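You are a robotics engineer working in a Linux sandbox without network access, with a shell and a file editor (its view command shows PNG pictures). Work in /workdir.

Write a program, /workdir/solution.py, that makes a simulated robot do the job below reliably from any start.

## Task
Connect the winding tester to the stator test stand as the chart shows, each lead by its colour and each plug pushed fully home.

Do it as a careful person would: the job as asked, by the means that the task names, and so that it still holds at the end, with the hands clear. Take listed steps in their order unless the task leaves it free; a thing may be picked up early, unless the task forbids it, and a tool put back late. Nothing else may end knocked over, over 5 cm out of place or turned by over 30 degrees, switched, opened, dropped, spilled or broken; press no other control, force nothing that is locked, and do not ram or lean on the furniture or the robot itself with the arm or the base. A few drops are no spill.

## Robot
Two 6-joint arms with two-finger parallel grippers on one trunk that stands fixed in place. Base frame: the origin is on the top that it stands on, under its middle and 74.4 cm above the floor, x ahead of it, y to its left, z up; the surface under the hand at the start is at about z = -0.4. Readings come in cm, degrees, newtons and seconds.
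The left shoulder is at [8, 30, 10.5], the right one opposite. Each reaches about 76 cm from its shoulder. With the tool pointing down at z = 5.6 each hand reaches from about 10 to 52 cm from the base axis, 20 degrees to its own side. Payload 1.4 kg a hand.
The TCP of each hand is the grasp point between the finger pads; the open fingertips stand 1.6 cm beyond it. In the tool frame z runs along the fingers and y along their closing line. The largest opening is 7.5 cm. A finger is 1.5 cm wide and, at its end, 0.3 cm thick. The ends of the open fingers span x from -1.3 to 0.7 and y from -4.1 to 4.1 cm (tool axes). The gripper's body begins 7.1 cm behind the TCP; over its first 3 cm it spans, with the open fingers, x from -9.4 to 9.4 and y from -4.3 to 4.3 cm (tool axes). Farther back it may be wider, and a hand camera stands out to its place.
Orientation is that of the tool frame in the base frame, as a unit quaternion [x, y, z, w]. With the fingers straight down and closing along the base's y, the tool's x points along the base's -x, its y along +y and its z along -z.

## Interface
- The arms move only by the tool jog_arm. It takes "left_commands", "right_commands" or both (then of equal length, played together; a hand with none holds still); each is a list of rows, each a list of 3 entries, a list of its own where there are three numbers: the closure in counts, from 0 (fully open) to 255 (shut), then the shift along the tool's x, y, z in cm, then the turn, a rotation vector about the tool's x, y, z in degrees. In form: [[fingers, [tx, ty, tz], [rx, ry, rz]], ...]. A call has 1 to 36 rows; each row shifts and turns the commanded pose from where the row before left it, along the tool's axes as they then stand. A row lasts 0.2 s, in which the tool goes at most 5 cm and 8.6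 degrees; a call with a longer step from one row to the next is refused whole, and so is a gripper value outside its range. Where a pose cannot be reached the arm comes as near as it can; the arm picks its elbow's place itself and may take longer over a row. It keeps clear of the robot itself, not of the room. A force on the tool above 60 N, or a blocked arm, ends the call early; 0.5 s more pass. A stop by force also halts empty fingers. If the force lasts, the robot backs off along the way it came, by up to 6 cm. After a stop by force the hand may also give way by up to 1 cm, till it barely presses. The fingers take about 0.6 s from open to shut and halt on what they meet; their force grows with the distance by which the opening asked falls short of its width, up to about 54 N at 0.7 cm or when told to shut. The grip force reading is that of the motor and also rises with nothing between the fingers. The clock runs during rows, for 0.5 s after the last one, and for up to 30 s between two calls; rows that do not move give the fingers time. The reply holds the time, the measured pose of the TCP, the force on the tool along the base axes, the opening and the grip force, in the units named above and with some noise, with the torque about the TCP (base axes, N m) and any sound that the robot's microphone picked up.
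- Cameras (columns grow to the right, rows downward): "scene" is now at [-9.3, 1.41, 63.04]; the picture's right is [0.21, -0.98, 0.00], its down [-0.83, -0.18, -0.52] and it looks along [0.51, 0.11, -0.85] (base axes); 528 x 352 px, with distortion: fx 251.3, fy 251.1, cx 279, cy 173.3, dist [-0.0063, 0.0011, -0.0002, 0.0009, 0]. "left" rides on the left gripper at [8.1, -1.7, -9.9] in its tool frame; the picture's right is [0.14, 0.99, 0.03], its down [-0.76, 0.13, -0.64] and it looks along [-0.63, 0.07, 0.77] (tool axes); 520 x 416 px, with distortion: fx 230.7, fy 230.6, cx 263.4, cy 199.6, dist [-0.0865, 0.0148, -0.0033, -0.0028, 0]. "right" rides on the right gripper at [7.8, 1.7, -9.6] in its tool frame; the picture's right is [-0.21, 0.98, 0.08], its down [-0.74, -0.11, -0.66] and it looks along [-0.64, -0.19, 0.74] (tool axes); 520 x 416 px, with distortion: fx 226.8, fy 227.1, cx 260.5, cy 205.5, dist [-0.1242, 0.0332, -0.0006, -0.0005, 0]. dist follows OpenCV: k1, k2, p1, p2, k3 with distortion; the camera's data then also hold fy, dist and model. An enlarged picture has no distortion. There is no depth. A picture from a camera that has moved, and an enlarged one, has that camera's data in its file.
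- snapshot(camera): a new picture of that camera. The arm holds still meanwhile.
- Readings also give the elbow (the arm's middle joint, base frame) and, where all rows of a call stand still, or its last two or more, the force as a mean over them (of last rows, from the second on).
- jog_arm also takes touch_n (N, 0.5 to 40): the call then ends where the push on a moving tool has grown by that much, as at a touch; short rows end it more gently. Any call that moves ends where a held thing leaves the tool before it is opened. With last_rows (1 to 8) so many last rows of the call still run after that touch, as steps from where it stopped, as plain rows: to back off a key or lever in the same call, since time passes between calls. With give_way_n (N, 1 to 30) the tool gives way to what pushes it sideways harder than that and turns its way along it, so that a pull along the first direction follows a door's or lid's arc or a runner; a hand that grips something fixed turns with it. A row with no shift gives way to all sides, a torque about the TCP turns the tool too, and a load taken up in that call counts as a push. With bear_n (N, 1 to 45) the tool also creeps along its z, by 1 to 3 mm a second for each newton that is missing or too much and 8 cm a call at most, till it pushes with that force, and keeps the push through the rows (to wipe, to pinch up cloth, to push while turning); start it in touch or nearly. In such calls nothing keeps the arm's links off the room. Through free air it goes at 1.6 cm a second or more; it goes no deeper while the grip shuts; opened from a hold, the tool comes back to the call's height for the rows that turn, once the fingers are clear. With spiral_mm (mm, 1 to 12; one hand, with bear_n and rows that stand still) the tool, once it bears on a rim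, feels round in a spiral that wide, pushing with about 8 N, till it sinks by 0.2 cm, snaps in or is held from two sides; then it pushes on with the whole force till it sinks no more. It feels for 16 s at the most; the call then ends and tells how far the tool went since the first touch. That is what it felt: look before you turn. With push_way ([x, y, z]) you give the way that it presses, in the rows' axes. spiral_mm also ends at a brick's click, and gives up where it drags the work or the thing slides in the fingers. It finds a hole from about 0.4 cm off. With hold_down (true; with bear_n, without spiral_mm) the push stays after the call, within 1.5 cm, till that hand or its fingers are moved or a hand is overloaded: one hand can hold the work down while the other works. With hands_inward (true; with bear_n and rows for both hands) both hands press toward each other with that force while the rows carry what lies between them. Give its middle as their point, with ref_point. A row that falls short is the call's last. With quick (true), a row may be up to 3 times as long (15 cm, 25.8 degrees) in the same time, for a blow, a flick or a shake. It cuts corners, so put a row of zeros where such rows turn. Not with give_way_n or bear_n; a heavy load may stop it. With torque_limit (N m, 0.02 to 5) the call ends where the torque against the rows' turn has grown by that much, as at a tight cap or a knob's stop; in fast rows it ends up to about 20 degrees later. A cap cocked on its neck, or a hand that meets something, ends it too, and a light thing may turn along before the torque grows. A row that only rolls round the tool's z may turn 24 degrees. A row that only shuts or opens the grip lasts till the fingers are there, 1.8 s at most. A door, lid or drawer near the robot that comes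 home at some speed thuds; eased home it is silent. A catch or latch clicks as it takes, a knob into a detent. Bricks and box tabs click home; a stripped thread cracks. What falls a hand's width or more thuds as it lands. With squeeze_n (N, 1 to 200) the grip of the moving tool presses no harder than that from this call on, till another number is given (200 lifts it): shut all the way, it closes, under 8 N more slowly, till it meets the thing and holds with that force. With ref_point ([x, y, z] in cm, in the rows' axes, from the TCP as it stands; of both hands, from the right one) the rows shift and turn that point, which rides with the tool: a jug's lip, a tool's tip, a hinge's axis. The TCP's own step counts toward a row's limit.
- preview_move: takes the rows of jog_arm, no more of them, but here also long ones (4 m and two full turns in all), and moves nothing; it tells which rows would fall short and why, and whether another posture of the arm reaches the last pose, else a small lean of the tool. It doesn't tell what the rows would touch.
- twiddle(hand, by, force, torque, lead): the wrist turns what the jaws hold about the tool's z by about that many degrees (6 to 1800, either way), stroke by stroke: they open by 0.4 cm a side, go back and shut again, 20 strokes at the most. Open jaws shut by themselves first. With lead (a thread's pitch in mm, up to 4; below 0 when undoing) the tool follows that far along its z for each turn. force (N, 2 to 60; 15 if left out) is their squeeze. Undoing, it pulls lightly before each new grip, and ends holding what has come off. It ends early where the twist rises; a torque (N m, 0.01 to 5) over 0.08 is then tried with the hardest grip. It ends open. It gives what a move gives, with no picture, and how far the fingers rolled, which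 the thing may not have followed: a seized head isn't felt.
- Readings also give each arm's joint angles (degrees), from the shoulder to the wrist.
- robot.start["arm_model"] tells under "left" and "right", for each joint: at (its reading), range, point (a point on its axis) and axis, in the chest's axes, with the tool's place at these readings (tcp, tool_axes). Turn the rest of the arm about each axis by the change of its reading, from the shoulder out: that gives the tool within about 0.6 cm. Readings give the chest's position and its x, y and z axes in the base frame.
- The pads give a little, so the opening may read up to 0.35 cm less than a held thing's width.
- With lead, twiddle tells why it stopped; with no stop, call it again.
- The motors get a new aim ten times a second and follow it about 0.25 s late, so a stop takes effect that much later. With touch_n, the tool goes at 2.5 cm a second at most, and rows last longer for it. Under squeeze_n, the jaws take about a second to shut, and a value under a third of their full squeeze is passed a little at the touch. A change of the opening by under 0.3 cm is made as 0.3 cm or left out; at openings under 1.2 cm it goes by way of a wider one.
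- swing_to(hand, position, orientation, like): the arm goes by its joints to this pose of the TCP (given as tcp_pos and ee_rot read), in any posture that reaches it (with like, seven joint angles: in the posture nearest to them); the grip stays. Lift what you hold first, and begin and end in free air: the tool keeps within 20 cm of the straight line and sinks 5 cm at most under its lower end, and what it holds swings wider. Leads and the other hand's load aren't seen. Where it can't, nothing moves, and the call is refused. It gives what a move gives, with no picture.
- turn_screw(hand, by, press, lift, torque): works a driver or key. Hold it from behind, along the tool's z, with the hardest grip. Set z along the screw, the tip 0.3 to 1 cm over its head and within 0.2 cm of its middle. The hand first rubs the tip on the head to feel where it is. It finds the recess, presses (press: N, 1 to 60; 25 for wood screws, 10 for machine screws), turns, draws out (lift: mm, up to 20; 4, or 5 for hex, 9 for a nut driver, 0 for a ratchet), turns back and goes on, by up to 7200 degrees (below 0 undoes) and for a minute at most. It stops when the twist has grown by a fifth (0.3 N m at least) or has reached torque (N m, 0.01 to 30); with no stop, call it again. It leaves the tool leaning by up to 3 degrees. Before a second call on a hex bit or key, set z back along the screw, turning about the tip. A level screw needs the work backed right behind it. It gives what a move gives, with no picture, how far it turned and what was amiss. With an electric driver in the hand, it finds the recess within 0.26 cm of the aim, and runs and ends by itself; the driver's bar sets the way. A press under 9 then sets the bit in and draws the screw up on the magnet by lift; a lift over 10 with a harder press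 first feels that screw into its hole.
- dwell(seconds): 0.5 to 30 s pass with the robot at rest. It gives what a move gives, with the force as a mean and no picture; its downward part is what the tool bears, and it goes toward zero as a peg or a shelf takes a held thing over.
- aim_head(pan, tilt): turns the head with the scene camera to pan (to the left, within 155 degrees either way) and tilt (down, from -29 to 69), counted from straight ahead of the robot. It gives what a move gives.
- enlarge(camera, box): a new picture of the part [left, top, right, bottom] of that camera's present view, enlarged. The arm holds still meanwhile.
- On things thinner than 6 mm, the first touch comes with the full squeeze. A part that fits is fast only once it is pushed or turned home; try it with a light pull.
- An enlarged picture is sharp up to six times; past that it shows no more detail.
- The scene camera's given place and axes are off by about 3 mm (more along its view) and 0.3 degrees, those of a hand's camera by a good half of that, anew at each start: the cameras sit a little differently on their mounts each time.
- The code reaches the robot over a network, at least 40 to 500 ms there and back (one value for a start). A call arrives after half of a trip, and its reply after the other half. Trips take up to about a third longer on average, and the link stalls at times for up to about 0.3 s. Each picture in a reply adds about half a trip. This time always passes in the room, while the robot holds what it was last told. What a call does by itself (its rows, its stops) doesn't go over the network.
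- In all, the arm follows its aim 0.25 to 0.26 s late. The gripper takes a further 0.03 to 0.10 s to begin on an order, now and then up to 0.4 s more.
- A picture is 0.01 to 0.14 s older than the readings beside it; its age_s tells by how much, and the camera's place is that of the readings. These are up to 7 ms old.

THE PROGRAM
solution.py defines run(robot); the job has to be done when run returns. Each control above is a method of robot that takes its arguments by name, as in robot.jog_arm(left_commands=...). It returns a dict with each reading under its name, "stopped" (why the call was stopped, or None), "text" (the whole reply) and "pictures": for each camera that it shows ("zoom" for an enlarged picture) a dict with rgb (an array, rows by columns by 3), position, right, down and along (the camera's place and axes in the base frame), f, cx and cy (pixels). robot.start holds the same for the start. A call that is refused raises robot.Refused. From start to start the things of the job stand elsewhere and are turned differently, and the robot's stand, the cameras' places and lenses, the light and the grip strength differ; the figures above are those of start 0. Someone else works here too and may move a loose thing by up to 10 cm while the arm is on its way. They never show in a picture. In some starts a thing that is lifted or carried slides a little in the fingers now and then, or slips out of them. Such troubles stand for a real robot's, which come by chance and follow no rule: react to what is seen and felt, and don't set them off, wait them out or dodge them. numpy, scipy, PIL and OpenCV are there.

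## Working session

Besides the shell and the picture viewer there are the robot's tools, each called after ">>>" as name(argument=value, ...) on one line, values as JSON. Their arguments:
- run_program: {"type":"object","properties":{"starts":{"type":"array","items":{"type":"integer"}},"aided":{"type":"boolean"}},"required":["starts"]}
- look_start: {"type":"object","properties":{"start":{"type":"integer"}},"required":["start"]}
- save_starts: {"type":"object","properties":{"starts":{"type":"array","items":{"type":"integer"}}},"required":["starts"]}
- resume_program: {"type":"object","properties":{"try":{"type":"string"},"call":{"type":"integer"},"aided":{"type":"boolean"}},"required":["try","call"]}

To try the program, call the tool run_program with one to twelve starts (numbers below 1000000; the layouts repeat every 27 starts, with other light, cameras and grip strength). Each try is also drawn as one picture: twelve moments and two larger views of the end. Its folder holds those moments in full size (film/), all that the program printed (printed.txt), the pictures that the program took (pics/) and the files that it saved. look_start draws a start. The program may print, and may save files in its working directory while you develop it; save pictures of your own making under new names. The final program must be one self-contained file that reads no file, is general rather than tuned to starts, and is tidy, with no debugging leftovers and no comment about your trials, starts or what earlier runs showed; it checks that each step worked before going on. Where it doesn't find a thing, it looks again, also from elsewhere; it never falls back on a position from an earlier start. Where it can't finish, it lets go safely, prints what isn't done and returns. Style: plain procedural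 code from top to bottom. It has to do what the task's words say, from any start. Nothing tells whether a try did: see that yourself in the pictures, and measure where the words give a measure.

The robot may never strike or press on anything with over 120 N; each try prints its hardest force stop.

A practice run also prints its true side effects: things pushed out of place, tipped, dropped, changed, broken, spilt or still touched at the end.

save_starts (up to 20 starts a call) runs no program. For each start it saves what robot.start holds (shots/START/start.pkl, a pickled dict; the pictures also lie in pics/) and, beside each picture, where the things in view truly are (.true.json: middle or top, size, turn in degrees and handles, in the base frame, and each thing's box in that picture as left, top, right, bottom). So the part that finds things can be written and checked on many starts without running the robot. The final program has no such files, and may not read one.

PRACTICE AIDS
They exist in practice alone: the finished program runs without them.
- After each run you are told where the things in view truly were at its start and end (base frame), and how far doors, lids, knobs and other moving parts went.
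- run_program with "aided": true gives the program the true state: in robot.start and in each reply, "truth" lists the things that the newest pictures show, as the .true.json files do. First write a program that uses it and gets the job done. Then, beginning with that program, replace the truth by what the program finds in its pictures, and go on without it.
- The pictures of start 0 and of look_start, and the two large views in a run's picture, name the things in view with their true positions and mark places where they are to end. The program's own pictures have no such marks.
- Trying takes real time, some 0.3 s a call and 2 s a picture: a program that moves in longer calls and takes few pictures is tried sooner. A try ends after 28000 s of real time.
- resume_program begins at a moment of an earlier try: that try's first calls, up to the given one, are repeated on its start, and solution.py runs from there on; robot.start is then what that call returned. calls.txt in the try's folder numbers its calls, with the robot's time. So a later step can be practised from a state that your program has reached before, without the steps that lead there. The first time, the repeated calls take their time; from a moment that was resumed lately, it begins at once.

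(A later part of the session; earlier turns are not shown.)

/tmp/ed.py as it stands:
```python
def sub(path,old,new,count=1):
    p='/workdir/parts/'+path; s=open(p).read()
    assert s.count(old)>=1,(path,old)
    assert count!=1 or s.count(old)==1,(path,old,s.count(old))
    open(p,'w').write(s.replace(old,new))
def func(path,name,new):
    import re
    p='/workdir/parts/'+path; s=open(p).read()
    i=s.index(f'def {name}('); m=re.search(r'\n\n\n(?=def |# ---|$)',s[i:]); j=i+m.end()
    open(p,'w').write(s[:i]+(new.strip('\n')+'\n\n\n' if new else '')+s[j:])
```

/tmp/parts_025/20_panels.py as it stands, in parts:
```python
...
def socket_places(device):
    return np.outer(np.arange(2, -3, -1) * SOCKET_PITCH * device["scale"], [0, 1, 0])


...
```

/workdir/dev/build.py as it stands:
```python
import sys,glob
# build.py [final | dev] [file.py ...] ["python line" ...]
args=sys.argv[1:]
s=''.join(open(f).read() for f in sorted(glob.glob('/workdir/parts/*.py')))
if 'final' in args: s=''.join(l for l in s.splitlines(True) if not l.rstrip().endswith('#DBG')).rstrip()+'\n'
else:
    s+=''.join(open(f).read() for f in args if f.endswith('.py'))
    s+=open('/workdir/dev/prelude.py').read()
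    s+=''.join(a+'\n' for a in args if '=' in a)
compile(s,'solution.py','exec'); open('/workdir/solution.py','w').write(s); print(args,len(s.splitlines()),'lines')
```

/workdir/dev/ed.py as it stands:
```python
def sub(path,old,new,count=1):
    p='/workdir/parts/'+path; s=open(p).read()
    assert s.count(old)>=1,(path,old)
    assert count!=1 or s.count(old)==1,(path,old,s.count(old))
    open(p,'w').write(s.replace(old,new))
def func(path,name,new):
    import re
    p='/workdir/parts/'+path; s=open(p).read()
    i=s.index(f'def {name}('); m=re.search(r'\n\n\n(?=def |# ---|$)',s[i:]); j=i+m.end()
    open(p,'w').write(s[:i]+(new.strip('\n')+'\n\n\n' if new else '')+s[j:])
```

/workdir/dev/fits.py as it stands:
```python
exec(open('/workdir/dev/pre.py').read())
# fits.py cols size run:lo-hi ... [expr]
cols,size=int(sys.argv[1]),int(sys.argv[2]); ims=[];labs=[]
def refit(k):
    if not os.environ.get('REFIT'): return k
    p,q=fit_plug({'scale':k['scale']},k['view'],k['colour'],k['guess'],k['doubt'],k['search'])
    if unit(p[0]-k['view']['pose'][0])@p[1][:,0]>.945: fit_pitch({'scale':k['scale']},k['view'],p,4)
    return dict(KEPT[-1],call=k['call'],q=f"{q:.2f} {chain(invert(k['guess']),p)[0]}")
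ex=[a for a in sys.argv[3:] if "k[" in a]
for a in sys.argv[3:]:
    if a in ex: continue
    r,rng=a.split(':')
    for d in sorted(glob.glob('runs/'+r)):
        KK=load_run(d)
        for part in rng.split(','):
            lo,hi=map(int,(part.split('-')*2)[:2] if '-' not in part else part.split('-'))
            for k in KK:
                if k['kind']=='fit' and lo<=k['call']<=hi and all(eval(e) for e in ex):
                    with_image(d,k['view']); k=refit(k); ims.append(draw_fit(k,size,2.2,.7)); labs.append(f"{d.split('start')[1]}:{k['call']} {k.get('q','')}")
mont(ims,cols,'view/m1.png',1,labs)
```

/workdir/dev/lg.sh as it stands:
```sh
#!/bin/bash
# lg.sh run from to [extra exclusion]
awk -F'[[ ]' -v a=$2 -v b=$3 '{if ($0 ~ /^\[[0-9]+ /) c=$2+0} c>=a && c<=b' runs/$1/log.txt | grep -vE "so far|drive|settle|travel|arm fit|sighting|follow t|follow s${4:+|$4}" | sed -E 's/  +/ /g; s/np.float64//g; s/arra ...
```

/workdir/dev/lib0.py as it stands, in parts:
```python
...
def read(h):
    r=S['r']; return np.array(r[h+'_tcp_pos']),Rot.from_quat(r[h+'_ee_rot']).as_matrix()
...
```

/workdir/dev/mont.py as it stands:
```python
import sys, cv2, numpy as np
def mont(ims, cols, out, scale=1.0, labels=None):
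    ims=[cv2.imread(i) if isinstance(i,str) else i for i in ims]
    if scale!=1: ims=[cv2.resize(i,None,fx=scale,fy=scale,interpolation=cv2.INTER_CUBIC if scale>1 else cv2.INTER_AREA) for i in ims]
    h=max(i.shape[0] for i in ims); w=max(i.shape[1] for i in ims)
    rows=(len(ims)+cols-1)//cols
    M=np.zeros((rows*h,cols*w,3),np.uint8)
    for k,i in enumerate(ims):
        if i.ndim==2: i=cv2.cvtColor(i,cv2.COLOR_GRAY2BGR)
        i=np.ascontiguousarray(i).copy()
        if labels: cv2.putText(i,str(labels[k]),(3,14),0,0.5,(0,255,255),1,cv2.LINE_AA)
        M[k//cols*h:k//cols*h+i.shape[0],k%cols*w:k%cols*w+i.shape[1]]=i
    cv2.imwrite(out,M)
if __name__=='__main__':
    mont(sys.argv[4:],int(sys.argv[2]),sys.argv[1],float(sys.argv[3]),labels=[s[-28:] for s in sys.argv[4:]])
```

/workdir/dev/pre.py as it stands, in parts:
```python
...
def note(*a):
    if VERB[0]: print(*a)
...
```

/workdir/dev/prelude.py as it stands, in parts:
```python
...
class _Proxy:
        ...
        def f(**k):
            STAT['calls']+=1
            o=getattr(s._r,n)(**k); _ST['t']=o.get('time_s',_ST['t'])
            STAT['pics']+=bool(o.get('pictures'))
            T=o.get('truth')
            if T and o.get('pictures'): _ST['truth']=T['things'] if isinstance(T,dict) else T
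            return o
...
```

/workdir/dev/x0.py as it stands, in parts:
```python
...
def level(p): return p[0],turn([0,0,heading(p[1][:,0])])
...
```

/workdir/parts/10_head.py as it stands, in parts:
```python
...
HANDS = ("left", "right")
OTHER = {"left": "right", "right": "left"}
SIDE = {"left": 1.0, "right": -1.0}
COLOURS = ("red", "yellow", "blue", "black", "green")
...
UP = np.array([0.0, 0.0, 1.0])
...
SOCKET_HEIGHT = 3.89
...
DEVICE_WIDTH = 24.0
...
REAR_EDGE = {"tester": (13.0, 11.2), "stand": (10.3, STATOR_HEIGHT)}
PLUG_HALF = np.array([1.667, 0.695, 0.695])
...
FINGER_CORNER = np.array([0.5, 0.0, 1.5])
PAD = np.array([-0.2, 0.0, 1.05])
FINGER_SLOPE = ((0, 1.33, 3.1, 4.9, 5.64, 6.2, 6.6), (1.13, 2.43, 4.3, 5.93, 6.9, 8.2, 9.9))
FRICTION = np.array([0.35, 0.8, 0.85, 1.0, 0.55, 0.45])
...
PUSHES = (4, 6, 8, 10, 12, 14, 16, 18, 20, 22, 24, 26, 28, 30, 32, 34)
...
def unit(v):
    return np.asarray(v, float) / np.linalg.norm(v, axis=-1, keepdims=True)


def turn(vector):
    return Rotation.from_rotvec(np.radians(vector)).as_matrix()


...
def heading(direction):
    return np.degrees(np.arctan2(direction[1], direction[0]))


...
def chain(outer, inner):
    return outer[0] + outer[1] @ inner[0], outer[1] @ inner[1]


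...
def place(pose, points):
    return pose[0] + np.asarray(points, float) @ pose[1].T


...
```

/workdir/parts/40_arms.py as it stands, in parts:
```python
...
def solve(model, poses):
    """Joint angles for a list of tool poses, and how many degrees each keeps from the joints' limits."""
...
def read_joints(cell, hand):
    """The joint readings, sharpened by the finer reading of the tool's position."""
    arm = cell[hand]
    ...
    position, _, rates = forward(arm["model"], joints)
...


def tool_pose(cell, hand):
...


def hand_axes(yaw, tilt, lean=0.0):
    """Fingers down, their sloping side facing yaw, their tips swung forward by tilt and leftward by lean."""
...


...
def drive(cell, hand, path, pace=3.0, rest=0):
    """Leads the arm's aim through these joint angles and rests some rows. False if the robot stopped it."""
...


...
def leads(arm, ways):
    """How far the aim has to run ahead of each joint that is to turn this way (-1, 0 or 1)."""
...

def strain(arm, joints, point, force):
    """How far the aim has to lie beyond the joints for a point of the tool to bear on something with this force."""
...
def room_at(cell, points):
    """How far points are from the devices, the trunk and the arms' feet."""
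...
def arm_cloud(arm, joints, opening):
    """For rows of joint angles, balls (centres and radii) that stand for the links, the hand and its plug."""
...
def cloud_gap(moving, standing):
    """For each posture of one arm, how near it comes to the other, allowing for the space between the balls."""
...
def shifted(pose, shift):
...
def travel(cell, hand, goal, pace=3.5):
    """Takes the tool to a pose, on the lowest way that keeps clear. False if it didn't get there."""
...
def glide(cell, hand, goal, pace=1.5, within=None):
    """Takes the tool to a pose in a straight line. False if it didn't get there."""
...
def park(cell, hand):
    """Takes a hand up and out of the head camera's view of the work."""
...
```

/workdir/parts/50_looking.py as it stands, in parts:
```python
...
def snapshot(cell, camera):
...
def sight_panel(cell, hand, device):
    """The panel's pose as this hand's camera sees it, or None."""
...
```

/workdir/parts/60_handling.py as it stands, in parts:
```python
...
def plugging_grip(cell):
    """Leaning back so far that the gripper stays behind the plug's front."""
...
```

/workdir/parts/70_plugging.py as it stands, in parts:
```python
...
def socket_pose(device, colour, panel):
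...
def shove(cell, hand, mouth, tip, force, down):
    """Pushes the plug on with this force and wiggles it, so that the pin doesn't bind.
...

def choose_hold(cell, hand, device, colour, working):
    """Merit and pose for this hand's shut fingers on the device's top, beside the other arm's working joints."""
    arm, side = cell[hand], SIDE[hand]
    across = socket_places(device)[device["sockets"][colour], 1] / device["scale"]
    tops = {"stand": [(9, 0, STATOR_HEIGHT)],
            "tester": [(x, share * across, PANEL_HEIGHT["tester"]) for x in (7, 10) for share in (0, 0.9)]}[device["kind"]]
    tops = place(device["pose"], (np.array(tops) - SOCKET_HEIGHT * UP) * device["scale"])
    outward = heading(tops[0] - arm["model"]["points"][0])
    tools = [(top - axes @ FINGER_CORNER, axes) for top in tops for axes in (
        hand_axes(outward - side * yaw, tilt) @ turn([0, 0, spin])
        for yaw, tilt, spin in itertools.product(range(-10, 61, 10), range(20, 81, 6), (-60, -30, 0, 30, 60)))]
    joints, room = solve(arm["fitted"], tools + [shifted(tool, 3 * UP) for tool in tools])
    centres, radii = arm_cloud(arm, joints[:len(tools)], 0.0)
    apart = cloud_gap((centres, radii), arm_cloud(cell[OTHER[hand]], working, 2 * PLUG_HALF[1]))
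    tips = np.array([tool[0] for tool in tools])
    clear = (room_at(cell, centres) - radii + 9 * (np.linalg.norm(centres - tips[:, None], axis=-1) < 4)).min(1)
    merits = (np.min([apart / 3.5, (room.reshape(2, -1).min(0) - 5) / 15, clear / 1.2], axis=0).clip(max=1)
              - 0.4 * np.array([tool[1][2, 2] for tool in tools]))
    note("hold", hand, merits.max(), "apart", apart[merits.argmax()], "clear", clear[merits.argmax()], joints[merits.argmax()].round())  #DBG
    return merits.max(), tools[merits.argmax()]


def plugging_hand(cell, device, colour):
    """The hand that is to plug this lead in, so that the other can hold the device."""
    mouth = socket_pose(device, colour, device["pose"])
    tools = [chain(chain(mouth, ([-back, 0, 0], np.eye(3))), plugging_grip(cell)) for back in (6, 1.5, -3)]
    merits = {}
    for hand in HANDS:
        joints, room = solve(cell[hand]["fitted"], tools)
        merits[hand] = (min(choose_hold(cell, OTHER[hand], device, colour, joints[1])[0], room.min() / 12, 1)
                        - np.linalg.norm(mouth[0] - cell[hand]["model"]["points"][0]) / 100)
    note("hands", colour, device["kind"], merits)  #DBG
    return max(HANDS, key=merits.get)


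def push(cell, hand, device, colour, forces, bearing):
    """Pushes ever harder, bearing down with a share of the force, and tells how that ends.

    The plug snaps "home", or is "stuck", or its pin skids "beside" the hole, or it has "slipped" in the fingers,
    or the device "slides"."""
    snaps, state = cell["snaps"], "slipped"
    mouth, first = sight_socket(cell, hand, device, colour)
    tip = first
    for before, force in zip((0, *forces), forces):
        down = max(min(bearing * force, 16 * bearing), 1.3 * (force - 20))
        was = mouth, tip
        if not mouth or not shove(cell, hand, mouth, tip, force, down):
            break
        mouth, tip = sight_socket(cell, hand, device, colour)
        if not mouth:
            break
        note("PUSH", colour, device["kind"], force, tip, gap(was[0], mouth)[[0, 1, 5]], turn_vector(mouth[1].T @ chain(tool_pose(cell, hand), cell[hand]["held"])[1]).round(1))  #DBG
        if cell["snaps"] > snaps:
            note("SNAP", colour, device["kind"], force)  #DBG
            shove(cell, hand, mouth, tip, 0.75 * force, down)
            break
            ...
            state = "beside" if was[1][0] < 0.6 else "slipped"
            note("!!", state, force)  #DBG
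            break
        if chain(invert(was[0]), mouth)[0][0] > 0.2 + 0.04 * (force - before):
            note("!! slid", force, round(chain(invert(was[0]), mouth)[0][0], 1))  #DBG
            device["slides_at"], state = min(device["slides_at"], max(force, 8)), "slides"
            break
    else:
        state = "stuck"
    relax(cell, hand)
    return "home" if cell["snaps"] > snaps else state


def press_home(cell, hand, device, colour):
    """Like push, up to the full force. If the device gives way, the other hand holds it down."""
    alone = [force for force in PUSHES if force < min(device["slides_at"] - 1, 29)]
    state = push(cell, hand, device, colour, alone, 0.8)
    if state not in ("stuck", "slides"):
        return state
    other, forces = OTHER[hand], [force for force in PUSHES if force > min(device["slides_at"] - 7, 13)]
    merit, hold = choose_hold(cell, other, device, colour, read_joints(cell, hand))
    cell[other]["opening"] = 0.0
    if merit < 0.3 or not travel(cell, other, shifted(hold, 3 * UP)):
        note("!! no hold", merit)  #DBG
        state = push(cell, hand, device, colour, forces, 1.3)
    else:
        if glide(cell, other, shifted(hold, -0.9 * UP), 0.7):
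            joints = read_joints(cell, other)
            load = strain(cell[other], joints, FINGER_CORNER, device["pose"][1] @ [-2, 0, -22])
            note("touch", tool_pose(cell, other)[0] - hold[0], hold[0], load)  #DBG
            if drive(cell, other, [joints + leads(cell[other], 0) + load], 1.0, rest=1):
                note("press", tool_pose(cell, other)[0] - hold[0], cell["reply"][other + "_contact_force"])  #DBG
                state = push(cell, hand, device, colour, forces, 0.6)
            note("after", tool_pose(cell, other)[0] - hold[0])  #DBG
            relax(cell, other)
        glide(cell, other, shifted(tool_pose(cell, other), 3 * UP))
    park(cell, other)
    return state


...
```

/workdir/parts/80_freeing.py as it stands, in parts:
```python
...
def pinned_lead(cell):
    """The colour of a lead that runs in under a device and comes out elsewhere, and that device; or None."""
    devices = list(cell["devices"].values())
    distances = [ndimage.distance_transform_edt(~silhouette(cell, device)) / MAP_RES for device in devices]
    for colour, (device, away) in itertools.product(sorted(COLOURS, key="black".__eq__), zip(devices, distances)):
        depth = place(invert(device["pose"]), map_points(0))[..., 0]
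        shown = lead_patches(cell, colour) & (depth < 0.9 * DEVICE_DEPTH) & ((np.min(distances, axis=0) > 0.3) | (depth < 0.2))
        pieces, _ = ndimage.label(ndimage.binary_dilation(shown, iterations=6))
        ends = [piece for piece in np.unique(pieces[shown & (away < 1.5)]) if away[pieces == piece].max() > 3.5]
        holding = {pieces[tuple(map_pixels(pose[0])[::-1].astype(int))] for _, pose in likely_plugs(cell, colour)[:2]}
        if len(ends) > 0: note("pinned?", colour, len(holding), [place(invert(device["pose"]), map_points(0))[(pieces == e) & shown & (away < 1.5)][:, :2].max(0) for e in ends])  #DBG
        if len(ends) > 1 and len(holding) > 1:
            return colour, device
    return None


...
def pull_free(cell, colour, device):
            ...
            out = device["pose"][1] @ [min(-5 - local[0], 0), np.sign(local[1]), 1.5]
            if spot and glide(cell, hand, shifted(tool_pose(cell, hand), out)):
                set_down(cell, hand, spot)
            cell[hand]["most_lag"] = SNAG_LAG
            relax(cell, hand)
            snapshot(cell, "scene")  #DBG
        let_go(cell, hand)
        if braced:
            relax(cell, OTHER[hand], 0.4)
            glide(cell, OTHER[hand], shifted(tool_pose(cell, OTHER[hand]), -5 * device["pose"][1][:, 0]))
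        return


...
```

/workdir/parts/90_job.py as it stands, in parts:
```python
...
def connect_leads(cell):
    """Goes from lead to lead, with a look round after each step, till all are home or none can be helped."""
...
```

```bash
cd /workdir && cat > /tmp/e2.py <<'E'
exec(open('/workdir/dev/ed.py').read())
import re
s=open('/workdir/parts/80_freeing.py').read(); s=re.sub(r'.*pinned\?.*\n','',s).replace('(away < 1.5)','(away < 2.0)'); open('/workdir/parts/80_freeing.py','w').write(s)
sub('10_head.py','FINGER_SLOPE =','FINGER_RIDGES = np.array([(x, y, -1.0) for x in (0, -1) for y in (-0.33, 0.33)])\nFINGER_SLOPE =')
func('70_plugging.py','choose_hold','''
def ways_to_hold(cell, hand, device, colour):
    """Holds for shut fingers, whose tips press on a device's top or whose sides hook over its rear edge.

    A hold is the tool's pose, the tool's point that bears, the direction of its force, and how much it helps."""
    across = socket_places(device)[device["sockets"][colour], 1]
    rear, top = (np.array(REAR_EDGE[device["kind"]]) - [0, SOCKET_HEIGHT]) * device["scale"]
    asides, insets = ((0, 0.9 * across, 6 * SIDE[hand]), (3, 6)) if device["kind"] == "tester" else ((0,), (1.3,))
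    outward = heading(place(device["pose"], [rear, 0, 0]) - cell[hand]["model"]["points"][0])
    holds = []
    for yaw, tilt, spin in itertools.product(range(-20, 81, 10), range(20, 81, 6), range(-75, 76, 25)):
        axes = hand_axes(outward - SIDE[hand] * yaw, tilt) @ turn([0, 0, spin])
        ways = FINGER_RIDGES @ axes.T @ device["pose"][1]
        slopes = np.degrees(np.arctan2(ways[:, 2], -ways[:, 0]))
        ridge, way = FINGER_RIDGES[slopes.argmin()], turn([0, slopes.min() - 4, 0]) @ -UP
        point = FINGER_CORNER + ridge * [FINGER_SLOPE[1][0], 1, 0] + 1.8 * unit(ridge)
        for aside in asides:
            share = 1 - abs(aside - across) / DEVICE_WIDTH
            holds += [((place(device["pose"], [rear - inset, aside, top]) - axes @ FINGER_CORNER, axes),
                       FINGER_CORNER, unit([-0.1, 0, -1]), -0.4 * share * axes[2, 2]) for inset in insets]
            if slopes.min() > 25:
                holds.append(((place(device["pose"], [rear, aside, top]) - axes @ point, axes),
                              point, way, share * way @ [-1.1, 0, -0.7]))
    return holds


def choose_hold(cell, hand, device, colour, working):
    """How easily this hand holds the device beside the other arm's working joints, and its best hold."""
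    arm, holds = cell[hand], ways_to_hold(cell, hand, device, colour)
    joints, room = solve(arm["fitted"], [hold[0] for hold in holds])
    holds, joints, room = list(itertools.compress(holds, room > 5)), joints[room > 5], room[room > 5]
    if not holds:
        return -1.0, None
    room = np.minimum(room, 3 + solve(arm["fitted"], [shifted(hold[0], 3 * UP) for hold in holds])[1])
    centres, radii = arm_cloud(arm, joints, 0.0)
    apart = cloud_gap((centres, radii), arm_cloud(cell[OTHER[hand]], working, 2 * PLUG_HALF[1]))
    tips = np.array([hold[0][0] for hold in holds])
    clear = (room_at(cell, centres) - radii + 9 * (np.linalg.norm(centres - tips[:, None], axis=-1) < 4.5)).min(1)
    easy = np.min([apart / 3.5, (room - 5) / 15, clear / 1.2], axis=0).clip(max=1)
    best = np.argmax(easy + (easy > 0.3) * [hold[3] for hold in holds])
    note("hold", hand, easy.max(), easy[best], "apart", apart[best], "clear", clear[best], joints[best].round(), holds[best][2:])  #DBG
    return easy.max(), holds[best]
''')
sub('70_plugging.py','joints[1])[0], room.min() / 12, 1)','joints[1])[0] + 0.2, room.min() / 12, 1)')
sub('70_plugging.py','def push(cell, hand, device, colour, forces, bearing):','''def bear(cell, hand, device, hold, push_force):
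    """Bears on the device as hard as the hold allows without outdoing a push on the panel."""
    arm, (tool, point, way, _) = cell[hand], hold
    joints = solve(arm["fitted"], [tool])[0][0]
    load = strain(arm, joints, point, device["pose"][1] @ way * min(push_force / -way[0], 30))
    aim = np.clip(joints + leads(arm, 0) + load, *(arm["model"]["range"] + [1, -1]).T)
    if np.abs(aim - arm["aim"]).max() < 0.1: return True  #DBG
    ok = drive(cell, hand, [aim], 1.0, rest=1); note("bear", push_force, load.round(), device["pose"][1].T @ (place(tool_pose(cell, hand), point) - place(tool, point)), cell["reply"][hand + "_contact_force"]); return ok  #DBG
    return np.allclose(aim, arm["aim"]) or drive(cell, hand, [aim], 1.0, rest=1)


def push(cell, hand, device, colour, forces, bearing, hold=None):''')
sub('70_plugging.py','''        if not mouth or not shove(cell, hand, mouth, tip, force, down):
''','''        if not (mouth and (not hold or bear(cell, OTHER[hand], device, hold, force - 1))
                and shove(cell, hand, mouth, tip, force, down)):
''')
sub('70_plugging.py','''        state = "stuck"
    relax(cell, hand)
''','''        state = "stuck"
    for share, each in itertools.product((0.2, 0.25, 0.33, 0.5, 1) if hold else (), HANDS):
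        relax(cell, each, share)
    relax(cell, hand)
''')
func('40_arms.py','relax','''
def relax(cell, hand, share=1.0, pace=2.0):
    """Brings the arm's aim back to where the arm is, or by a share of the way there."""
    arm = cell[hand]
    return drive(cell, hand, [arm["aim"] + share * (read_joints(cell, hand) + leads(arm, 0) - arm["aim"])], pace, rest=1)
''')
sub('80_freeing.py','relax(cell, OTHER[hand], 0.4)','relax(cell, OTHER[hand], pace=0.4)')
func('70_plugging.py','press_home','''
def press_home(cell, hand, device, colour):
    """Like push, up to the full force. If the device gives way, the other hand holds it."""
    alone = [force for force in PUSHES if force < min(device["slides_at"] - 1, 29)]
    state = push(cell, hand, device, colour, alone, 0.8)
    if state not in ("stuck", "slides"):
        return state
    other = OTHER[hand]
    device["pose"] = level(sight_panel(cell, hand, device) or device["pose"])
    easy, hold = choose_hold(cell, other, device, colour, read_joints(cell, hand))
    cell[other]["opening"] = 0.0
    if easy < 0.15 or not travel(cell, other, shifted(hold[0], 3 * UP)):
        note("!! no hold", easy)  #DBG
        state = push(cell, hand, device, colour, PUSHES, 1.3)
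    else:
        if glide(cell, other, hold[0], 0.7):
            note("touch", tool_pose(cell, other)[0] - hold[0][0], hold[2])  #DBG
            snapshot(cell, "scene"); snapshot(cell, other)  #DBG
            state = push(cell, hand, device, colour, PUSHES, 0.6, hold)
        glide(cell, other, shifted(hold[0], 3 * UP))
    park(cell, other)
    return state
''')
E
python3 /tmp/e2.py; cat dev/x0.py; ls dev; cat > /tmp/t8.py <<'E'
exec(open('/workdir/dev/pre.py').read())
for r in ['025_start1','025_start2','025_start3','025_start4','025_start5','025_start7','023_start0','023_start6','023_start11']:
    C=sorted(glob.glob(f'runs/{r}/cell_*.pkl'),key=lambda f:int(f.split('_')[-1][:-4])); cell=pickle.load(open(C[0],'rb')); o=[]; VERB[0]=False
    for dev in cell['devices'].values():
        for colour in sorted(COLOURS,key=dev['sockets'].get):
            t=time.time(); hand=plugging_hand(cell,dev,colour); t=time.time()-t
            mouth = socket_pose(dev, colour, dev["pose"]); j=solve(cell[hand]['fitted'],[chain(chain(mouth, ([-2.3, 0, 0], np.eye(3))), plugging_grip(cell))])[0][0]
            e,h=choose_hold(cell,OTHER[hand],dev,colour,j)
            o.append(f"{dev['kind'][0]}{dev['sockets'][colour]}{hand[0]} {e:.1f} "+(f"{np.degrees(np.arcsin(-h[2][0])):.0f}" if h else '-'))
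    print(r[9:],' | '.join(o),f'{t:.1f}s',flush=True)
E
python3 /tmp/t8.py
```

```text
def setup(robot):
    cell={'robot':robot,'reply':robot.start,'table':-0.55,'devices':{},'lenses':{c:as_view(p) for c,p in robot.start['pictures'].items()}}
    for h in HANDS: cell[h]=new_arm(robot.start,h)
    for h in HANDS: park(cell,h)
    robot.aim_head(pan=0,tilt=55); snapshot(cell,'scene')
    views=scan_bench(cell); survey_devices(cell,views)
    return cell
def xfind(cell,colour):
    views=scan_bench(cell); z=cell['table']+PLUG_HALF[2]*cell['scale']
    im,seen=table_map(views,z); out=[]
    for sc,pose in plug_candidates(likeness(blur(im,1),colour)*seen,z)[:4]:
        v=max(views,key=lambda v:resample(v,pose[0][None,None])[1].item())
        p,q=fit_plug(cell,v,colour,pose,[.5,.5,.02,3,3,10],.5)
        if q>.6: out.append(p)
    return out
def grip_pose(cell,flip,tilt,along,up):
    axes=hand_axes(flip,tilt)
    return np.array([along,0,up-PLUG_HALF[2]*cell['scale']])-axes@FINGER_CORNER,axes
def level(p): return p[0],turn([0,0,heading(p[1][:,0])])
def xtake(cell,h,colour,plug,grip):
    arm=cell[h]; arm['opening']=4.0
    note('travel',travel(cell,h,shifted(chain(level(plug),grip),5*UP)))
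    plug,q=fit_plug(cell,close_up(cell,h,plug[0],11),colour,level(plug),[1,1,1,2,2,5],2.0); note('hover',plug[0],turn_vector(plug[1]),q)
    glide(cell,h,shifted(chain(level(plug),grip),1.8*UP),within=.15)
    plug,q=fit_plug(cell,close_up(cell,h,plug[0],8),colour,level(plug),[.4,.4,.4,2,2,3],.8); note('low',plug[0],turn_vector(plug[1]),q)
    arm['opening']=2.8
    glide(cell,h,chain(level(plug),grip),.7,within=.06)
    rel=chain(invert(tool_pose(cell,h)),level(plug)); note('rel',rel[0],invert(grip)[0],cell['reply'][h+'_contact_force'])
    fit_plug(cell,close_up(cell,h,plug[0],6),colour,level(plug),[.4,.4,.4,2,2,3],.8)
    note('width',set_fingers(cell,h,0)); arm['held']=rel[0]*[1,0,1],turn([0,turn_vector(grip[1]@rel[1])[1],0])@grip[1].T
    glide(cell,h,shifted(tool_pose(cell,h),5*UP))
    return xheld(cell,h,colour)
def xheld(cell,h,colour):
    arm=cell[h]; tool=tool_pose(cell,h); g=chain(tool,arm['held'])
    p,q=fit_plug(cell,close_up(cell,h,g[0],5),colour,g,[.4,.3,.3,.3,.05,.05],.6)
    arm['held']=chain(invert(tool),p); note('held',arm['held'][0],turn_vector(hand_axes(0,40)@arm['held'][1]),q)

import pickle
def xsave(cell,name,**k):
    note('SAVE',name); pickle.dump(({k:v for k,v in cell.items() if k!='robot'},k),open(name+'.pkl','wb'))
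def xload(robot,path):
    cell,k=pickle.load(open(path,'rb')); cell['robot']=robot; return cell,k
def xforce(arm,q,f,at):
    p,R,J=forward(arm['fitted'],q)
    return (np.degrees(J[0,:3].T@f)/100+J[0,3:].T@np.cross(R[0]@at,f)/100)/STIFFNESS
a1.py
a2.py
a3.py
a4.py
a5.py
b1.py
b2.py
b3.py
b4.py
b5.py
b6.py
b7.py
build.py
c1.py
c2.py
c3.py
c4.py
c5.py
c6.py
c7.py
e1.py
e2.py
e3.py
e4.py
e5.py
e6.py
e7.py
e8.py
e9.py
ed.py
f.sh
f1.py
f2.py
f3.py
f4.py
f5.py
fits.py
g1.py
g2.py
g3.py
g4.py
g5.py
held.py
kin.py
lay.py
lg.sh
lib0.py
maps.py
mont.py
pics.py
poses.pkl
pre.py
prelude.py
push.py
slide.py
sum.py
sv.py
takes.pkl
x0.py
x1.py
x2.py
x3.py
x4.py
1 s0l 1.0 47 | s1r 0.5 25 | s2r 0.7 25 | s3r 1.0 25 | s4r 1.0 27 | t0l 1.0 41 | t1l 1.0 37 | t2l 1.0 37 | t3l 1.0 42 | t4l 1.0 47 3.4s
2 t0l 1.0 37 | t1l 1.0 37 | t2l 1.0 37 | t3l 1.0 37 | t4l 1.0 51 | s0l 1.0 57 | s1l 1.0 57 | s2r 0.8 22 | s3r 1.0 24 | s4r 1.0 23 0.8s
3 t0l 1.0 31 | t1l 1.0 31 | t2l 1.0 43 | t3r 1.0 37 | t4r 1.0 51 | s0r 0.2 6 | s1r 0.2 6 | s2r 0.4 6 | s3r 0.8 6 | s4r 0.9 6 0.7s
4 s0r 0.2 6 | s1r 0.2 6 | s2r 0.4 6 | s3r 0.5 6 | s4r 0.9 6 | t0l 1.0 32 | t1l 1.0 28 | t2l 1.0 28 | t3r 1.0 53 | t4r 1.0 53 3.1s
5 t0l 1.0 40 | t1l 1.0 40 | t2l 1.0 40 | t3l 1.0 40 | t4l 1.0 56 | s0l 1.0 57 | s1l 1.0 57 | s2r 1.0 29 | s3r 1.0 25 | s4r 1.0 37 0.8s
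7 t0l 1.0 26 | t1l 1.0 44 | t2l 1.0 44 | t3l 1.0 40 | t4l 0.9 39 | s0l 1.0 58 | s1l 1.0 58 | s2l 1.0 58 | s3r 1.0 31 | s4r 1.0 32 0.8s
0 t0l 1.0 43 | t1l 1.0 43 | t2l 1.0 43 | t3l 1.0 61 | t4l 1.0 59 | s0l 1.0 58 | s1l 1.0 55 | s2r 0.9 22 | s3r 1.0 22 | s4r 1.0 30 0.7s
6 t0l 1.0 46 | t1l 1.0 54 | t2l 1.0 50 | t3r 1.0 39 | t4r 1.0 32 | s0r 0.4 6 | s1r 0.5 6 | s2r 0.8 6 | s3r 1.0 6 | s4r 1.0 22 0.7s
11 t0l 1.0 38 | t1l 1.0 38 | t2l 1.0 33 | t3l 1.0 31 | t4l 1.0 34 | s0r 1.0 46 | s1r 1.0 46 | s2r 1.0 46 | s3r 1.0 46 | s4r 1.0 46 0.7s
```

```bash
cd /workdir && python3 - <<'E'
exec(open('/workdir/dev/ed.py').read())
sub('70_plugging.py','(room - 5) / 15, clear','(room - 3) / 6, clear')
sub('70_plugging.py','room > 5)), joints[room > 5], room[room > 5]','room > 3)), joints[room > 3], room[room > 3]')
E
python3 /tmp/t8.py; sed -n 1,200p dev/g5.py; ls runs/025_start2/cell_* runs/025_start7/cell_* runs/025_start1/cell_* runs/025_start4/cell_* | sed 's/runs.025_//' | tr '\n' ' '; sed -n '58,63p' runs/025_start7/calls.txt | cut -c1-100
```

```text
1 s0l 1.0 47 | s1r 0.5 25 | s2r 0.8 25 | s3r 1.0 34 | s4r 1.0 27 | t0l 1.0 44 | t1l 1.0 53 | t2l 1.0 47 | t3l 1.0 47 | t4l 1.0 47 3.5s
2 t0l 1.0 43 | t1l 1.0 43 | t2l 1.0 43 | t3l 1.0 38 | t4l 1.0 56 | s0l 1.0 58 | s1l 1.0 58 | s2r 0.8 22 | s3r 1.0 24 | s4r 1.0 24 0.6s
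3 t0l 1.0 31 | t1l 1.0 40 | t2l 1.0 40 | t3r 1.0 42 | t4r 1.0 51 | s0r 0.2 6 | s1r 0.2 6 | s2r 0.4 6 | s3r 0.9 6 | s4r 1.0 6 0.8s
4 s0r 0.2 6 | s1r 0.2 6 | s2r 0.4 6 | s3r 0.7 6 | s4r 1.0 6 | t0l 1.0 38 | t1l 1.0 31 | t2l 1.0 31 | t3r 1.0 53 | t4r 1.0 53 3.2s
5 t0l 1.0 56 | t1l 1.0 56 | t2l 1.0 56 | t3l 1.0 56 | t4l 1.0 56 | s0l 1.0 57 | s1r 0.8 33 | s2r 1.0 33 | s3r 1.0 33 | s4r 1.0 37 0.8s
7 t0l 1.0 58 | t1l 1.0 58 | t2l 1.0 58 | t3l 1.0 40 | t4l 0.9 58 | s0l 1.0 58 | s1l 1.0 57 | s2l 1.0 57 | s3r 1.0 41 | s4r 1.0 33 0.7s
0 t0l 1.0 43 | t1l 1.0 43 | t2l 1.0 43 | t3l 1.0 61 | t4l 1.0 59 | s0l 1.0 57 | s1l 1.0 57 | s2r 0.9 22 | s3r 1.0 22 | s4r 1.0 30 0.8s
6 t0l 1.0 46 | t1l 1.0 54 | t2l 1.0 50 | t3r 1.0 43 | t4r 1.0 32 | s0r 0.4 6 | s1r 0.5 6 | s2r 0.8 6 | s3r 1.0 6 | s4r 1.0 22 0.7s
11 t0l 1.0 38 | t1l 1.0 38 | t2l 1.0 33 | t3l 1.0 31 | t4l 1.0 34 | s0r 1.0 47 | s1r 1.0 47 | s2r 1.0 46 | s3r 1.0 47 | s4r 1.0 47 0.8s
exec(open('/workdir/dev/pre.py').read())
d='runs/022_start0'; cell=pickle.load(open(sorted(glob.glob(d+'/cell_*'),key=len)[0],'rb'))
im=cv2.imread(sorted(glob.glob(d+'/map_*'))[0])[...,::-1].astype(np.float32); cell['maps']={c:likeness(blur(im,1),c) for c in COLOURS}
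for colour in COLOURS[:3]:
  for dev,plug in zip(open_devices(cell,colour),sorted([p for _,p in likely_plugs(cell,colour)[:2]],key=lambda p:-p[0][1])):
    VERB[0]=False; t=time.time(); m,hand,grip,plugger=plan_end(cell,dev,colour,plug); print(colour,plug[0],heading(plug[1][:,0]).round(),hand,plugger,grip and grip[1][1,1].round(),round(time.time()-t,1)); VERB[0]=True
    if grip:
        t=time.time(); cell[hand]['held']=invert(grip); sp=free_spots(cell,colour,plug); choose_spot(cell,hand,sp,plugger,[plugging_grip(cell)],0); cell[hand]['held']=None; print(round(time.time()-t,1))
print(pinned_lead(cell))
start1/cell_1034.pkl start1/cell_1069.pkl start1/cell_1134.pkl start1/cell_1169.pkl start1/cell_1276.pkl start1/cell_194.pkl start1/cell_251.pkl start1/cell_305.pkl start1/cell_362.pkl start1/cell_436.pkl start1/cell_501.pkl start1/cell_571.pkl start1/cell_643.pkl start1/cell_668.pkl start1/cell_722.pkl start1/cell_779.pkl start1/cell_847.pkl start1/cell_876.pkl start1/cell_961.pkl start2/cell_141.pkl start2/cell_227.pkl start2/cell_272.pkl start2/cell_335.pkl start2/cell_409.pkl start2/cell_448.pkl start2/cell_484.pkl start2/cell_550.pkl start2/cell_606.pkl start2/cell_666.pkl start2/cell_712.pkl start2/cell_868.pkl start2/cell_922.pkl start2/cell_975.pkl start4/cell_1042.pkl start4/cell_1079.pkl start4/cell_1135.pkl start4/cell_1192.pkl start4/cell_1225.pkl start4/cell_1307.pkl start4/cell_144.pkl start4/cell_178.pkl start4/cell_232.pkl start4/cell_297.pkl start4/cell_366.pkl start4/cell_452.pkl start4/cell_477.pkl start4/cell_551.pkl start4/cell_615.pkl start4/cell_712.pkl start4/cell_783.pkl start4/cell_817.pkl start4/cell_893.pkl start4/cell_962.pkl start7/cell_100.pkl start7/cell_1024.pkl start7/cell_1065.pkl start7/cell_1142.pkl start7/cell_1205.pkl start7/cell_155.pkl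 start7/cell_206.pkl start7/cell_297.pkl start7/cell_350.pkl start7/cell_418.pkl start7/cell_476.pkl start7/cell_558.pkl start7/cell_60.pkl start7/cell_634.pkl start7/cell_709.pkl start7/cell_780.pkl start7/cell_851.pkl start7/cell_913.pkl start7/cell_991.pkl 58 64.8 s enlarge
59 64.9 s enlarge
60 65.0 s enlarge
61 67.6 s enlarge
62 67.8 s enlarge
63 69.4 s preview_move
```

```bash
cd /workdir && cat > dev/r.py <<'E'

import pickle
FROM=['']
def run(robot):
    cell=pickle.load(open('/workdir/runs/'+FROM[0]+'.pkl','rb')); cell['robot']=robot
    connect_leads(cell)
E
python3 dev/build.py dev/r.py 'MAXR[0]=3' 'FROM[0]="025_start2/cell_141"'
```

```text
['dev/r.py', 'MAXR[0]=3', 'FROM[0]="025_start2/cell_141"'] 2013 lines
```

>>> resume_program(try="025_start2", call=141)

```text
start 2: the program ran to its end; ended at 612 s after 234 calls; force stops 0; side effects: none; picture: runs/026_start2/film.png
truly, at the start (base frame, cm): red test lead middle [31.4, 12.7, 0.3]; red plug middle [29.0, 37.0, 0.6], turned -92.0 degrees; red plug middle [27.9, -11.6, 0.5], turned -19.0 degrees; yellow test lead middle [23.1, -2.8, 0.1]; yellow plug middle [20.5, 22.5, 0.5], turned -49.0 degrees; yellow plug middle [19.8, -28.6, 0.5], turned 129.0 degrees; blue test lead middle [40.1, -7.3, 0.1]; blue plug middle [45.5, 17.1, 0.5], turned -72.0 degrees; blue plug middle [35.1, -32.7, 0.5], turned 64.0 degrees; black test lead middle [24.8, 13.8, 0.2]; black plug middle [37.0, 36.8, 0.5], turned -158.0 degrees; black plug middle [12.6, -9.2, 0.5], turned -15.0 degrees; green test lead middle [38.3, -1.0, 0.2]; green plug middle [39.0, 23.4, 0.5], turned -36.0 degrees; green plug middle [27.2, -20.2, 0.5], turned 65.0 degrees; stator test stand middle [47.5, -15.2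, 6.7], turned -97.0 degrees
truly, at the end (base frame, cm): red test lead middle [31.5, 12.7, 0.3]; red plug middle [29.0, 37.0, 0.6], turned -92.0 degrees; red plug middle [27.8, -11.7, 0.5], turned 74.0 degrees; yellow test lead middle [23.1, -2.8, 0.1]; yellow plug middle [20.5, 22.5, 0.5], turned -45.0 degrees; yellow plug middle [19.8, -28.6, 0.5], turned 150.0 degrees; blue test lead middle [29.9, -8.5, 1.1]; blue plug middle [39.7, 11.4, 0.5], turned -136.0 degrees; blue plug middle [41.3, -19.0, 3.5], turned 176.0 degrees; black test lead middle [24.8, 13.8, 0.1]; black plug middle [37.0, 36.8, 0.5], turned -155.0 degrees; black plug middle [12.6, -9.2, 0.5], turned 16.0 degrees; green test lead middle [31.1, 3.1, 0.2]; green plug middle [25.6, 27.7, 0.5], turned -89.0 degrees; green plug middle [27.9, -20.9, 0.5], turned -33.0 degrees; phase separator middle [32.4, 59.9, 4.3], turned -105.0 degrees
```

```bash
cd /workdir && python3 dev/sum.py 026; bash dev/lg.sh 026_start2 10 120 "candidate|seat|hands|line|pitch"
```

```text
## 2 [0/10 t:0.0,0.0,0 s:1.2,-0.5,5] | 12 blu>s rrfw <44:not held> <44:laid> SETB | 71 blu>s rrdi <103:slid 6 0.30> hold@6 <125:slid 14 0.40>  FALSE last@14(1.2) SETB(l2f1) | 150 AGAIN blue stand <165:slid 6 0.40> hold@6 <188:slid 14 0.30>  FALSE last@14(1.1) SETB | 213 TUG blue left 43. 13. 1. <223:tugged 0.25> END 234 606s
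[10 0s] hold right 1.00 1.00 apart 6.14 clear 1.38 [27. 57. 43. 19. 63. 10.] (([-0.68, 0. , -0.74]), (0.9447469313503644))
[10 0s] hold left 1.00 1.00 apart 12.57 clear 2.21 [ 16. 48. 45. 53. 66. -83.] (([-0.6, 0. , -0.8]), (1.219117528250348))
[10 0s] ready? [0.01 0.97] 5.70
[10 0s] grip 0.98 left [[ 0. 42. -12. 0.]]
[11 0s] hold right 0.84 0.84 apart 2.92 clear 2.04 [ 8. 27. 74. 54. 44. -85.] (([-0.78, 0. , -0.63]), (1.0681852062670956))
[11 0s] hold left 1.00 0.78 apart 2.72 clear 0.94 [ 38. 50. 52. 17. 47. -46.] (([-0.37, 0. , -0.93]), (0.8701603535902346))
[11 0s] ready? [-0.6 -0.42] 10.12
[11 0s] grip 1.63 right [[0. 0. 0. 0.]]
[12 0s] == PLUG blue stand right right fwd
[14 237s] sight blue 2.00 0 0 off [ 0.17 -0.13 -0.04] [-0.24 -0.11 1.4 ] 0.90
[17 242s] sight blue 0.80 0 0 off [ 0.13 -0.08 -0.03] [-0.16 -0.27 -0.2 ] 0.90
[20 246s] sight blue 0.50 0 0 off [-0.04 -0. -0.04] [-0.71 -0.28 0.1 ] 0.89
[20 246s] rel [-0.29 0.17 0.54] -0.17 [-4.2, 1.7, -1.2]
[23 252s] spot [ 36. -34. 0.01] -90.00 0.38 1.00
[29 264s] pivot -0.25 pad [0.05 0.44 0.1 ] 1.23 grip 5.60 1.29
[31 266s] sight blue 0.80 0 0 off [0.45 0.26 0.01] [5.88 0.33 9.39] 0.53
[31 266s] sight blue 0.80 30 0 off [0.43 0.26 0.01] [6.16 0.38 9.47] 0.52
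[31 266s] sight blue 0.80 -30 0 off [0.53 0.19 0.12] [6.01 0.67 7.33] 0.48
[31 266s] sight blue 0.80 0 15 off [ 0.6 0.2 -0.06] [6.32 0.32 7.24] 0.51
[31 266s] sight blue 0.80 0 -15 off [0.4 0.28 0.02] [ 5.79 0.34 10.16] 0.53
[31 266s] rel [-0.77 -0.13 0.64] 40.59 [3.2, 4.8, 5.2]
[44 282s] held blue [ 0.15 0.09 -0.09] 0.46 [-0.68 -0.09 0.38]
[44 282s] !! not held
[44 282s] spot [ 36. -32. 0.01] -75.00 0.48 1.00
[44 282s] !! laid
[58 303s] SETBACK blue
[67 306s] #### ROUND 2 {'tester': {}, 'stand': {}}
[69 306s] hold right 1.00 1.00 apart 6.14 clear 1.38 [27. 57. 43. 19. 63. 10.] (([-0.68, 0. , -0.74]), (0.944748069834914))
[69 306s] hold left 1.00 1.00 apart 12.57 clear 2.21 [ 16. 48. 45. 53. 66. -83.] (([-0.6, 0. , -0.8]), (1.2191158649815796))
[69 306s] ready? [-0.39 0.44] 4.44
[69 306s] grip 0.86 left [[ 0. 42. -12. -0.6]]
[70 306s] hold right 0.84 0.84 apart 2.92 clear 2.04 [ 8. 27. 74. 54. 44. -85.] (([-0.78, 0. , -0.63]), (1.0681847983750778))
[70 306s] hold left 1.00 0.78 apart 2.72 clear 0.94 [ 38. 50. 52. 17. 47. -46.] (([-0.37, 0. , -0.93]), (0.870164984169222))
[70 306s] ready? [1. 1.] 9.77
[71 306s] == PLUG blue stand right right direct
[73 323s] sight blue 2.00 0 0 off [-0.1 -0.31 -0.05] [-1.23 -0.99 0.83] 0.89
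[76 328s] sight blue 0.80 0 0 off [ 0.12 -0.02 0.02] [-0.61 -1.28 -0.19] 0.91
[80 334s] sight blue 0.50 0 0 off [ 0.3 -0.11 -0.06] [-1.2 -1.84 -1.8 ] 0.82
[80 334s] rel [-0.63 0.17 0.53] 40.63 [-2.2, -0.7, 0.4]
[90 347s] held blue [ 0.06 0.06 -0.04] 0.71 [-0.48 -0.06 0.21]
[98 359s] FED blue stand wanted [-0.85 0. 0.1 ] tip [ 0.32 -0.02 0.04] next 2.50 0.00
[101 365s] PUSH blue stand 4 [ 0.46 -0.01 0. ] [ 0.02 -0.05 -0.09] [-0.4 0.1 0.5]
[103 369s] PUSH blue stand 6 [ 0.52 -0.01 0. ] [ 0.33 -0.17 0.69] [-0.3 -0.4 -0.6]
[103 369s] !! slid 6 0.30
[105 372s] hold left 1.00 0.89 apart 3.10 clear 1.32 [ 41. 50. 46. 23. 60. -41.] (([-0.41, 0. , -0.91]), (0.9003448305764997))
[107 382s] touch [-0.01 -0.31 -0.38] [-0.41 0. -0.91]
[111 386s] bear 3 [ 1. 3. 2. 9. -1. 1.] [-0.39 -0.66 -0.73] [8.1, -5.6, 7.4]
[113 391s] PUSH blue stand 4 [ 0.53 -0.01 -0. ] [ 0.1 -0.08 -0.06] [-0.5 0.4 0.5]
[114 394s] bear 5 [ 1. 5. 4. 15. -2. 2.] [-0.67 -0.65 -1.03] [4.5, -2.1, 8.9]
[116 398s] PUSH blue stand 6 [ 0.56 -0. -0.01] [ 0.02 -0.03 -0.14] [-0.3 0.3 0.6]
[117 400s] bear 7 [ 2. 7. 5. 20. -2. 3.] [-0.85 -0.73 -1.38] [8.4, -4.7, 14.6]
[119 404s] PUSH blue stand 8 [ 0.59 -0. -0.01] [ 0.01 -0.02 -0.02] [-0.1 0.2 0.4]
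```

```bash
cd /workdir && bash dev/lg.sh 026_start2 120 200 "candidate|seat|hands|line|pitch|hold"; grep pitch runs/026_start2/log.txt; cat dev/pics.py; python3 dev/fits.py 4 380 '026_start2:20-44' "True"; ls runs/026_start2/pics | grep -E "^(24[5-9]|25[0-9]|26[0-9]|10[0-9]|11[0-9]).*png" | tr '\n' ' '
```

```text
[121 409s] PUSH blue stand 10 [ 1.1 -0.01 -0.01] [ 0. -0.02 -0.07] [ 0.1 -0.3 0.1]
[123 413s] PUSH blue stand 12 [ 1.15 -0.01 -0.02] [ 0.03 -0.04 0.03] [0. 0.4 0.3]
[125 418s] PUSH blue stand 14 [ 1.2 -0.03 -0.01] [ 0.4 -0.15 1.79] [-0.2 -0.3 -1.8]
[125 418s] !! slid 14 0.40
[138 441s] PLUGGED blue stand False
[141 446s] SETBACK blue
[150 449s] #### ROUND 3 {'tester': {}, 'stand': {'blue': False}}
[150 449s] == AGAIN blue stand
[163 480s] PUSH blue stand 4 [ 1.01 -0.03 -0.01] [ 0.16 -0.14 0.21] [-0.2 0.1 -0.2]
[165 485s] PUSH blue stand 6 [ 1.02 -0.05 -0. ] [ 0.44 -0.16 0.88] [-0.1 -0.5 -1. ]
[165 485s] !! slid 6 0.40
[169 497s] touch [-0.06 -0.28 -0.38] [-0.43 0. -0.9 ]
[173 502s] bear 3 [ 1. 3. 2. 8. -1. 1.] [-0.55 -0.58 -0.75] [-2.9, 2.7, 1.9]
[175 506s] PUSH blue stand 4 [ 1.02 -0.07 -0.02] [ 0.07 -0.1 -0.13] [0. 0.3 0.4]
[176 509s] bear 5 [ 2. 5. 3. 14. -2. 2.] [-0.72 -0.66 -1. ] [6.9, -4.1, 9.4]
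[178 513s] PUSH blue stand 6 [ 1.04 -0.07 -0.02] [ 0.02 -0.02 -0.03] [0. 0.6 0.5]
[179 516s] bear 7 [ 2. 6. 5. 19. -3. 3.] [-0.87 -0.73 -1.21] [0.7, 1.8, 9.5]
[181 519s] PUSH blue stand 8 [ 1.05 -0.07 -0.03] [ 0.01 -0.04 -0.1 ] [-0. 0.3 0.5]
[182 521s] bear 9 [ 2. 7. 5. 20. -3. 3.] [-0.87 -0.75 -1.22] [5.8, -2.3, 13.6]
[184 525s] PUSH blue stand 10 [ 1.07 -0.07 -0.03] [ 0.02 -0.02 -0.02] [0.1 0.4 0.5]
[186 529s] PUSH blue stand 12 [ 1.08 -0.07 -0.03] [ 0.05 -0.02 0.2 ] [0. 0.4 0.3]
[188 534s] PUSH blue stand 14 [ 1.1 -0.08 -0.02] [ 0.31 -0.05 1.22] [ 0.1 -0.3 -0.8]
[188 534s] !! slid 14 0.30
[44 282s] pitch 0.90 0.57 0.50
[90 347s] pitch 1.80 3.69 5.98
import sys,glob,os
sys.path.insert(0,'/workdir/dev')
from mont import mont
import cv2,numpy as np
# pics.py run cols scale call call ... (r suffix: turn by 180)
d=sys.argv[1]
calls=[int(l.split()[0]) for l in open(d+'/calls.txt') if 'snap' in l or 'enl' in l]
F=sorted([f for f in glob.glob(d+'/pics/*.png') if not os.path.basename(f).startswith('000_')],key=lambda f:int(os.path.basename(f).split('_')[0]))
ims=[];labs=[]
for a in sys.argv[4:]:
    r=a.endswith('r'); a=a.rstrip('r'); lo,hi=(map(int,a.split('-')) if '-' in a else (int(a),int(a)))
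    for c in calls:
        if lo<=c<=hi and calls.index(c)<len(F):
            im=cv2.imread(F[calls.index(c)]); im=(255*(im/255)**.75).astype(np.uint8); ims.append(im[::-1,::-1] if r else im); labs.append(c)
mont(ims,int(sys.argv[2]),'/workdir/view/m2.png',float(sys.argv[3]),labs)
245_zoom.png 246_zoom.png 251_zoom.png 254_zoom.png 258_zoom.png 269_zoom.png Traceback (most recent call last):
  File "/workdir/dev/fits.py", line 12, in <module>
    r,rng=a.split(':')
    ^^^^^
ValueError: not enough values to unpack (expected 2, got 1)
```

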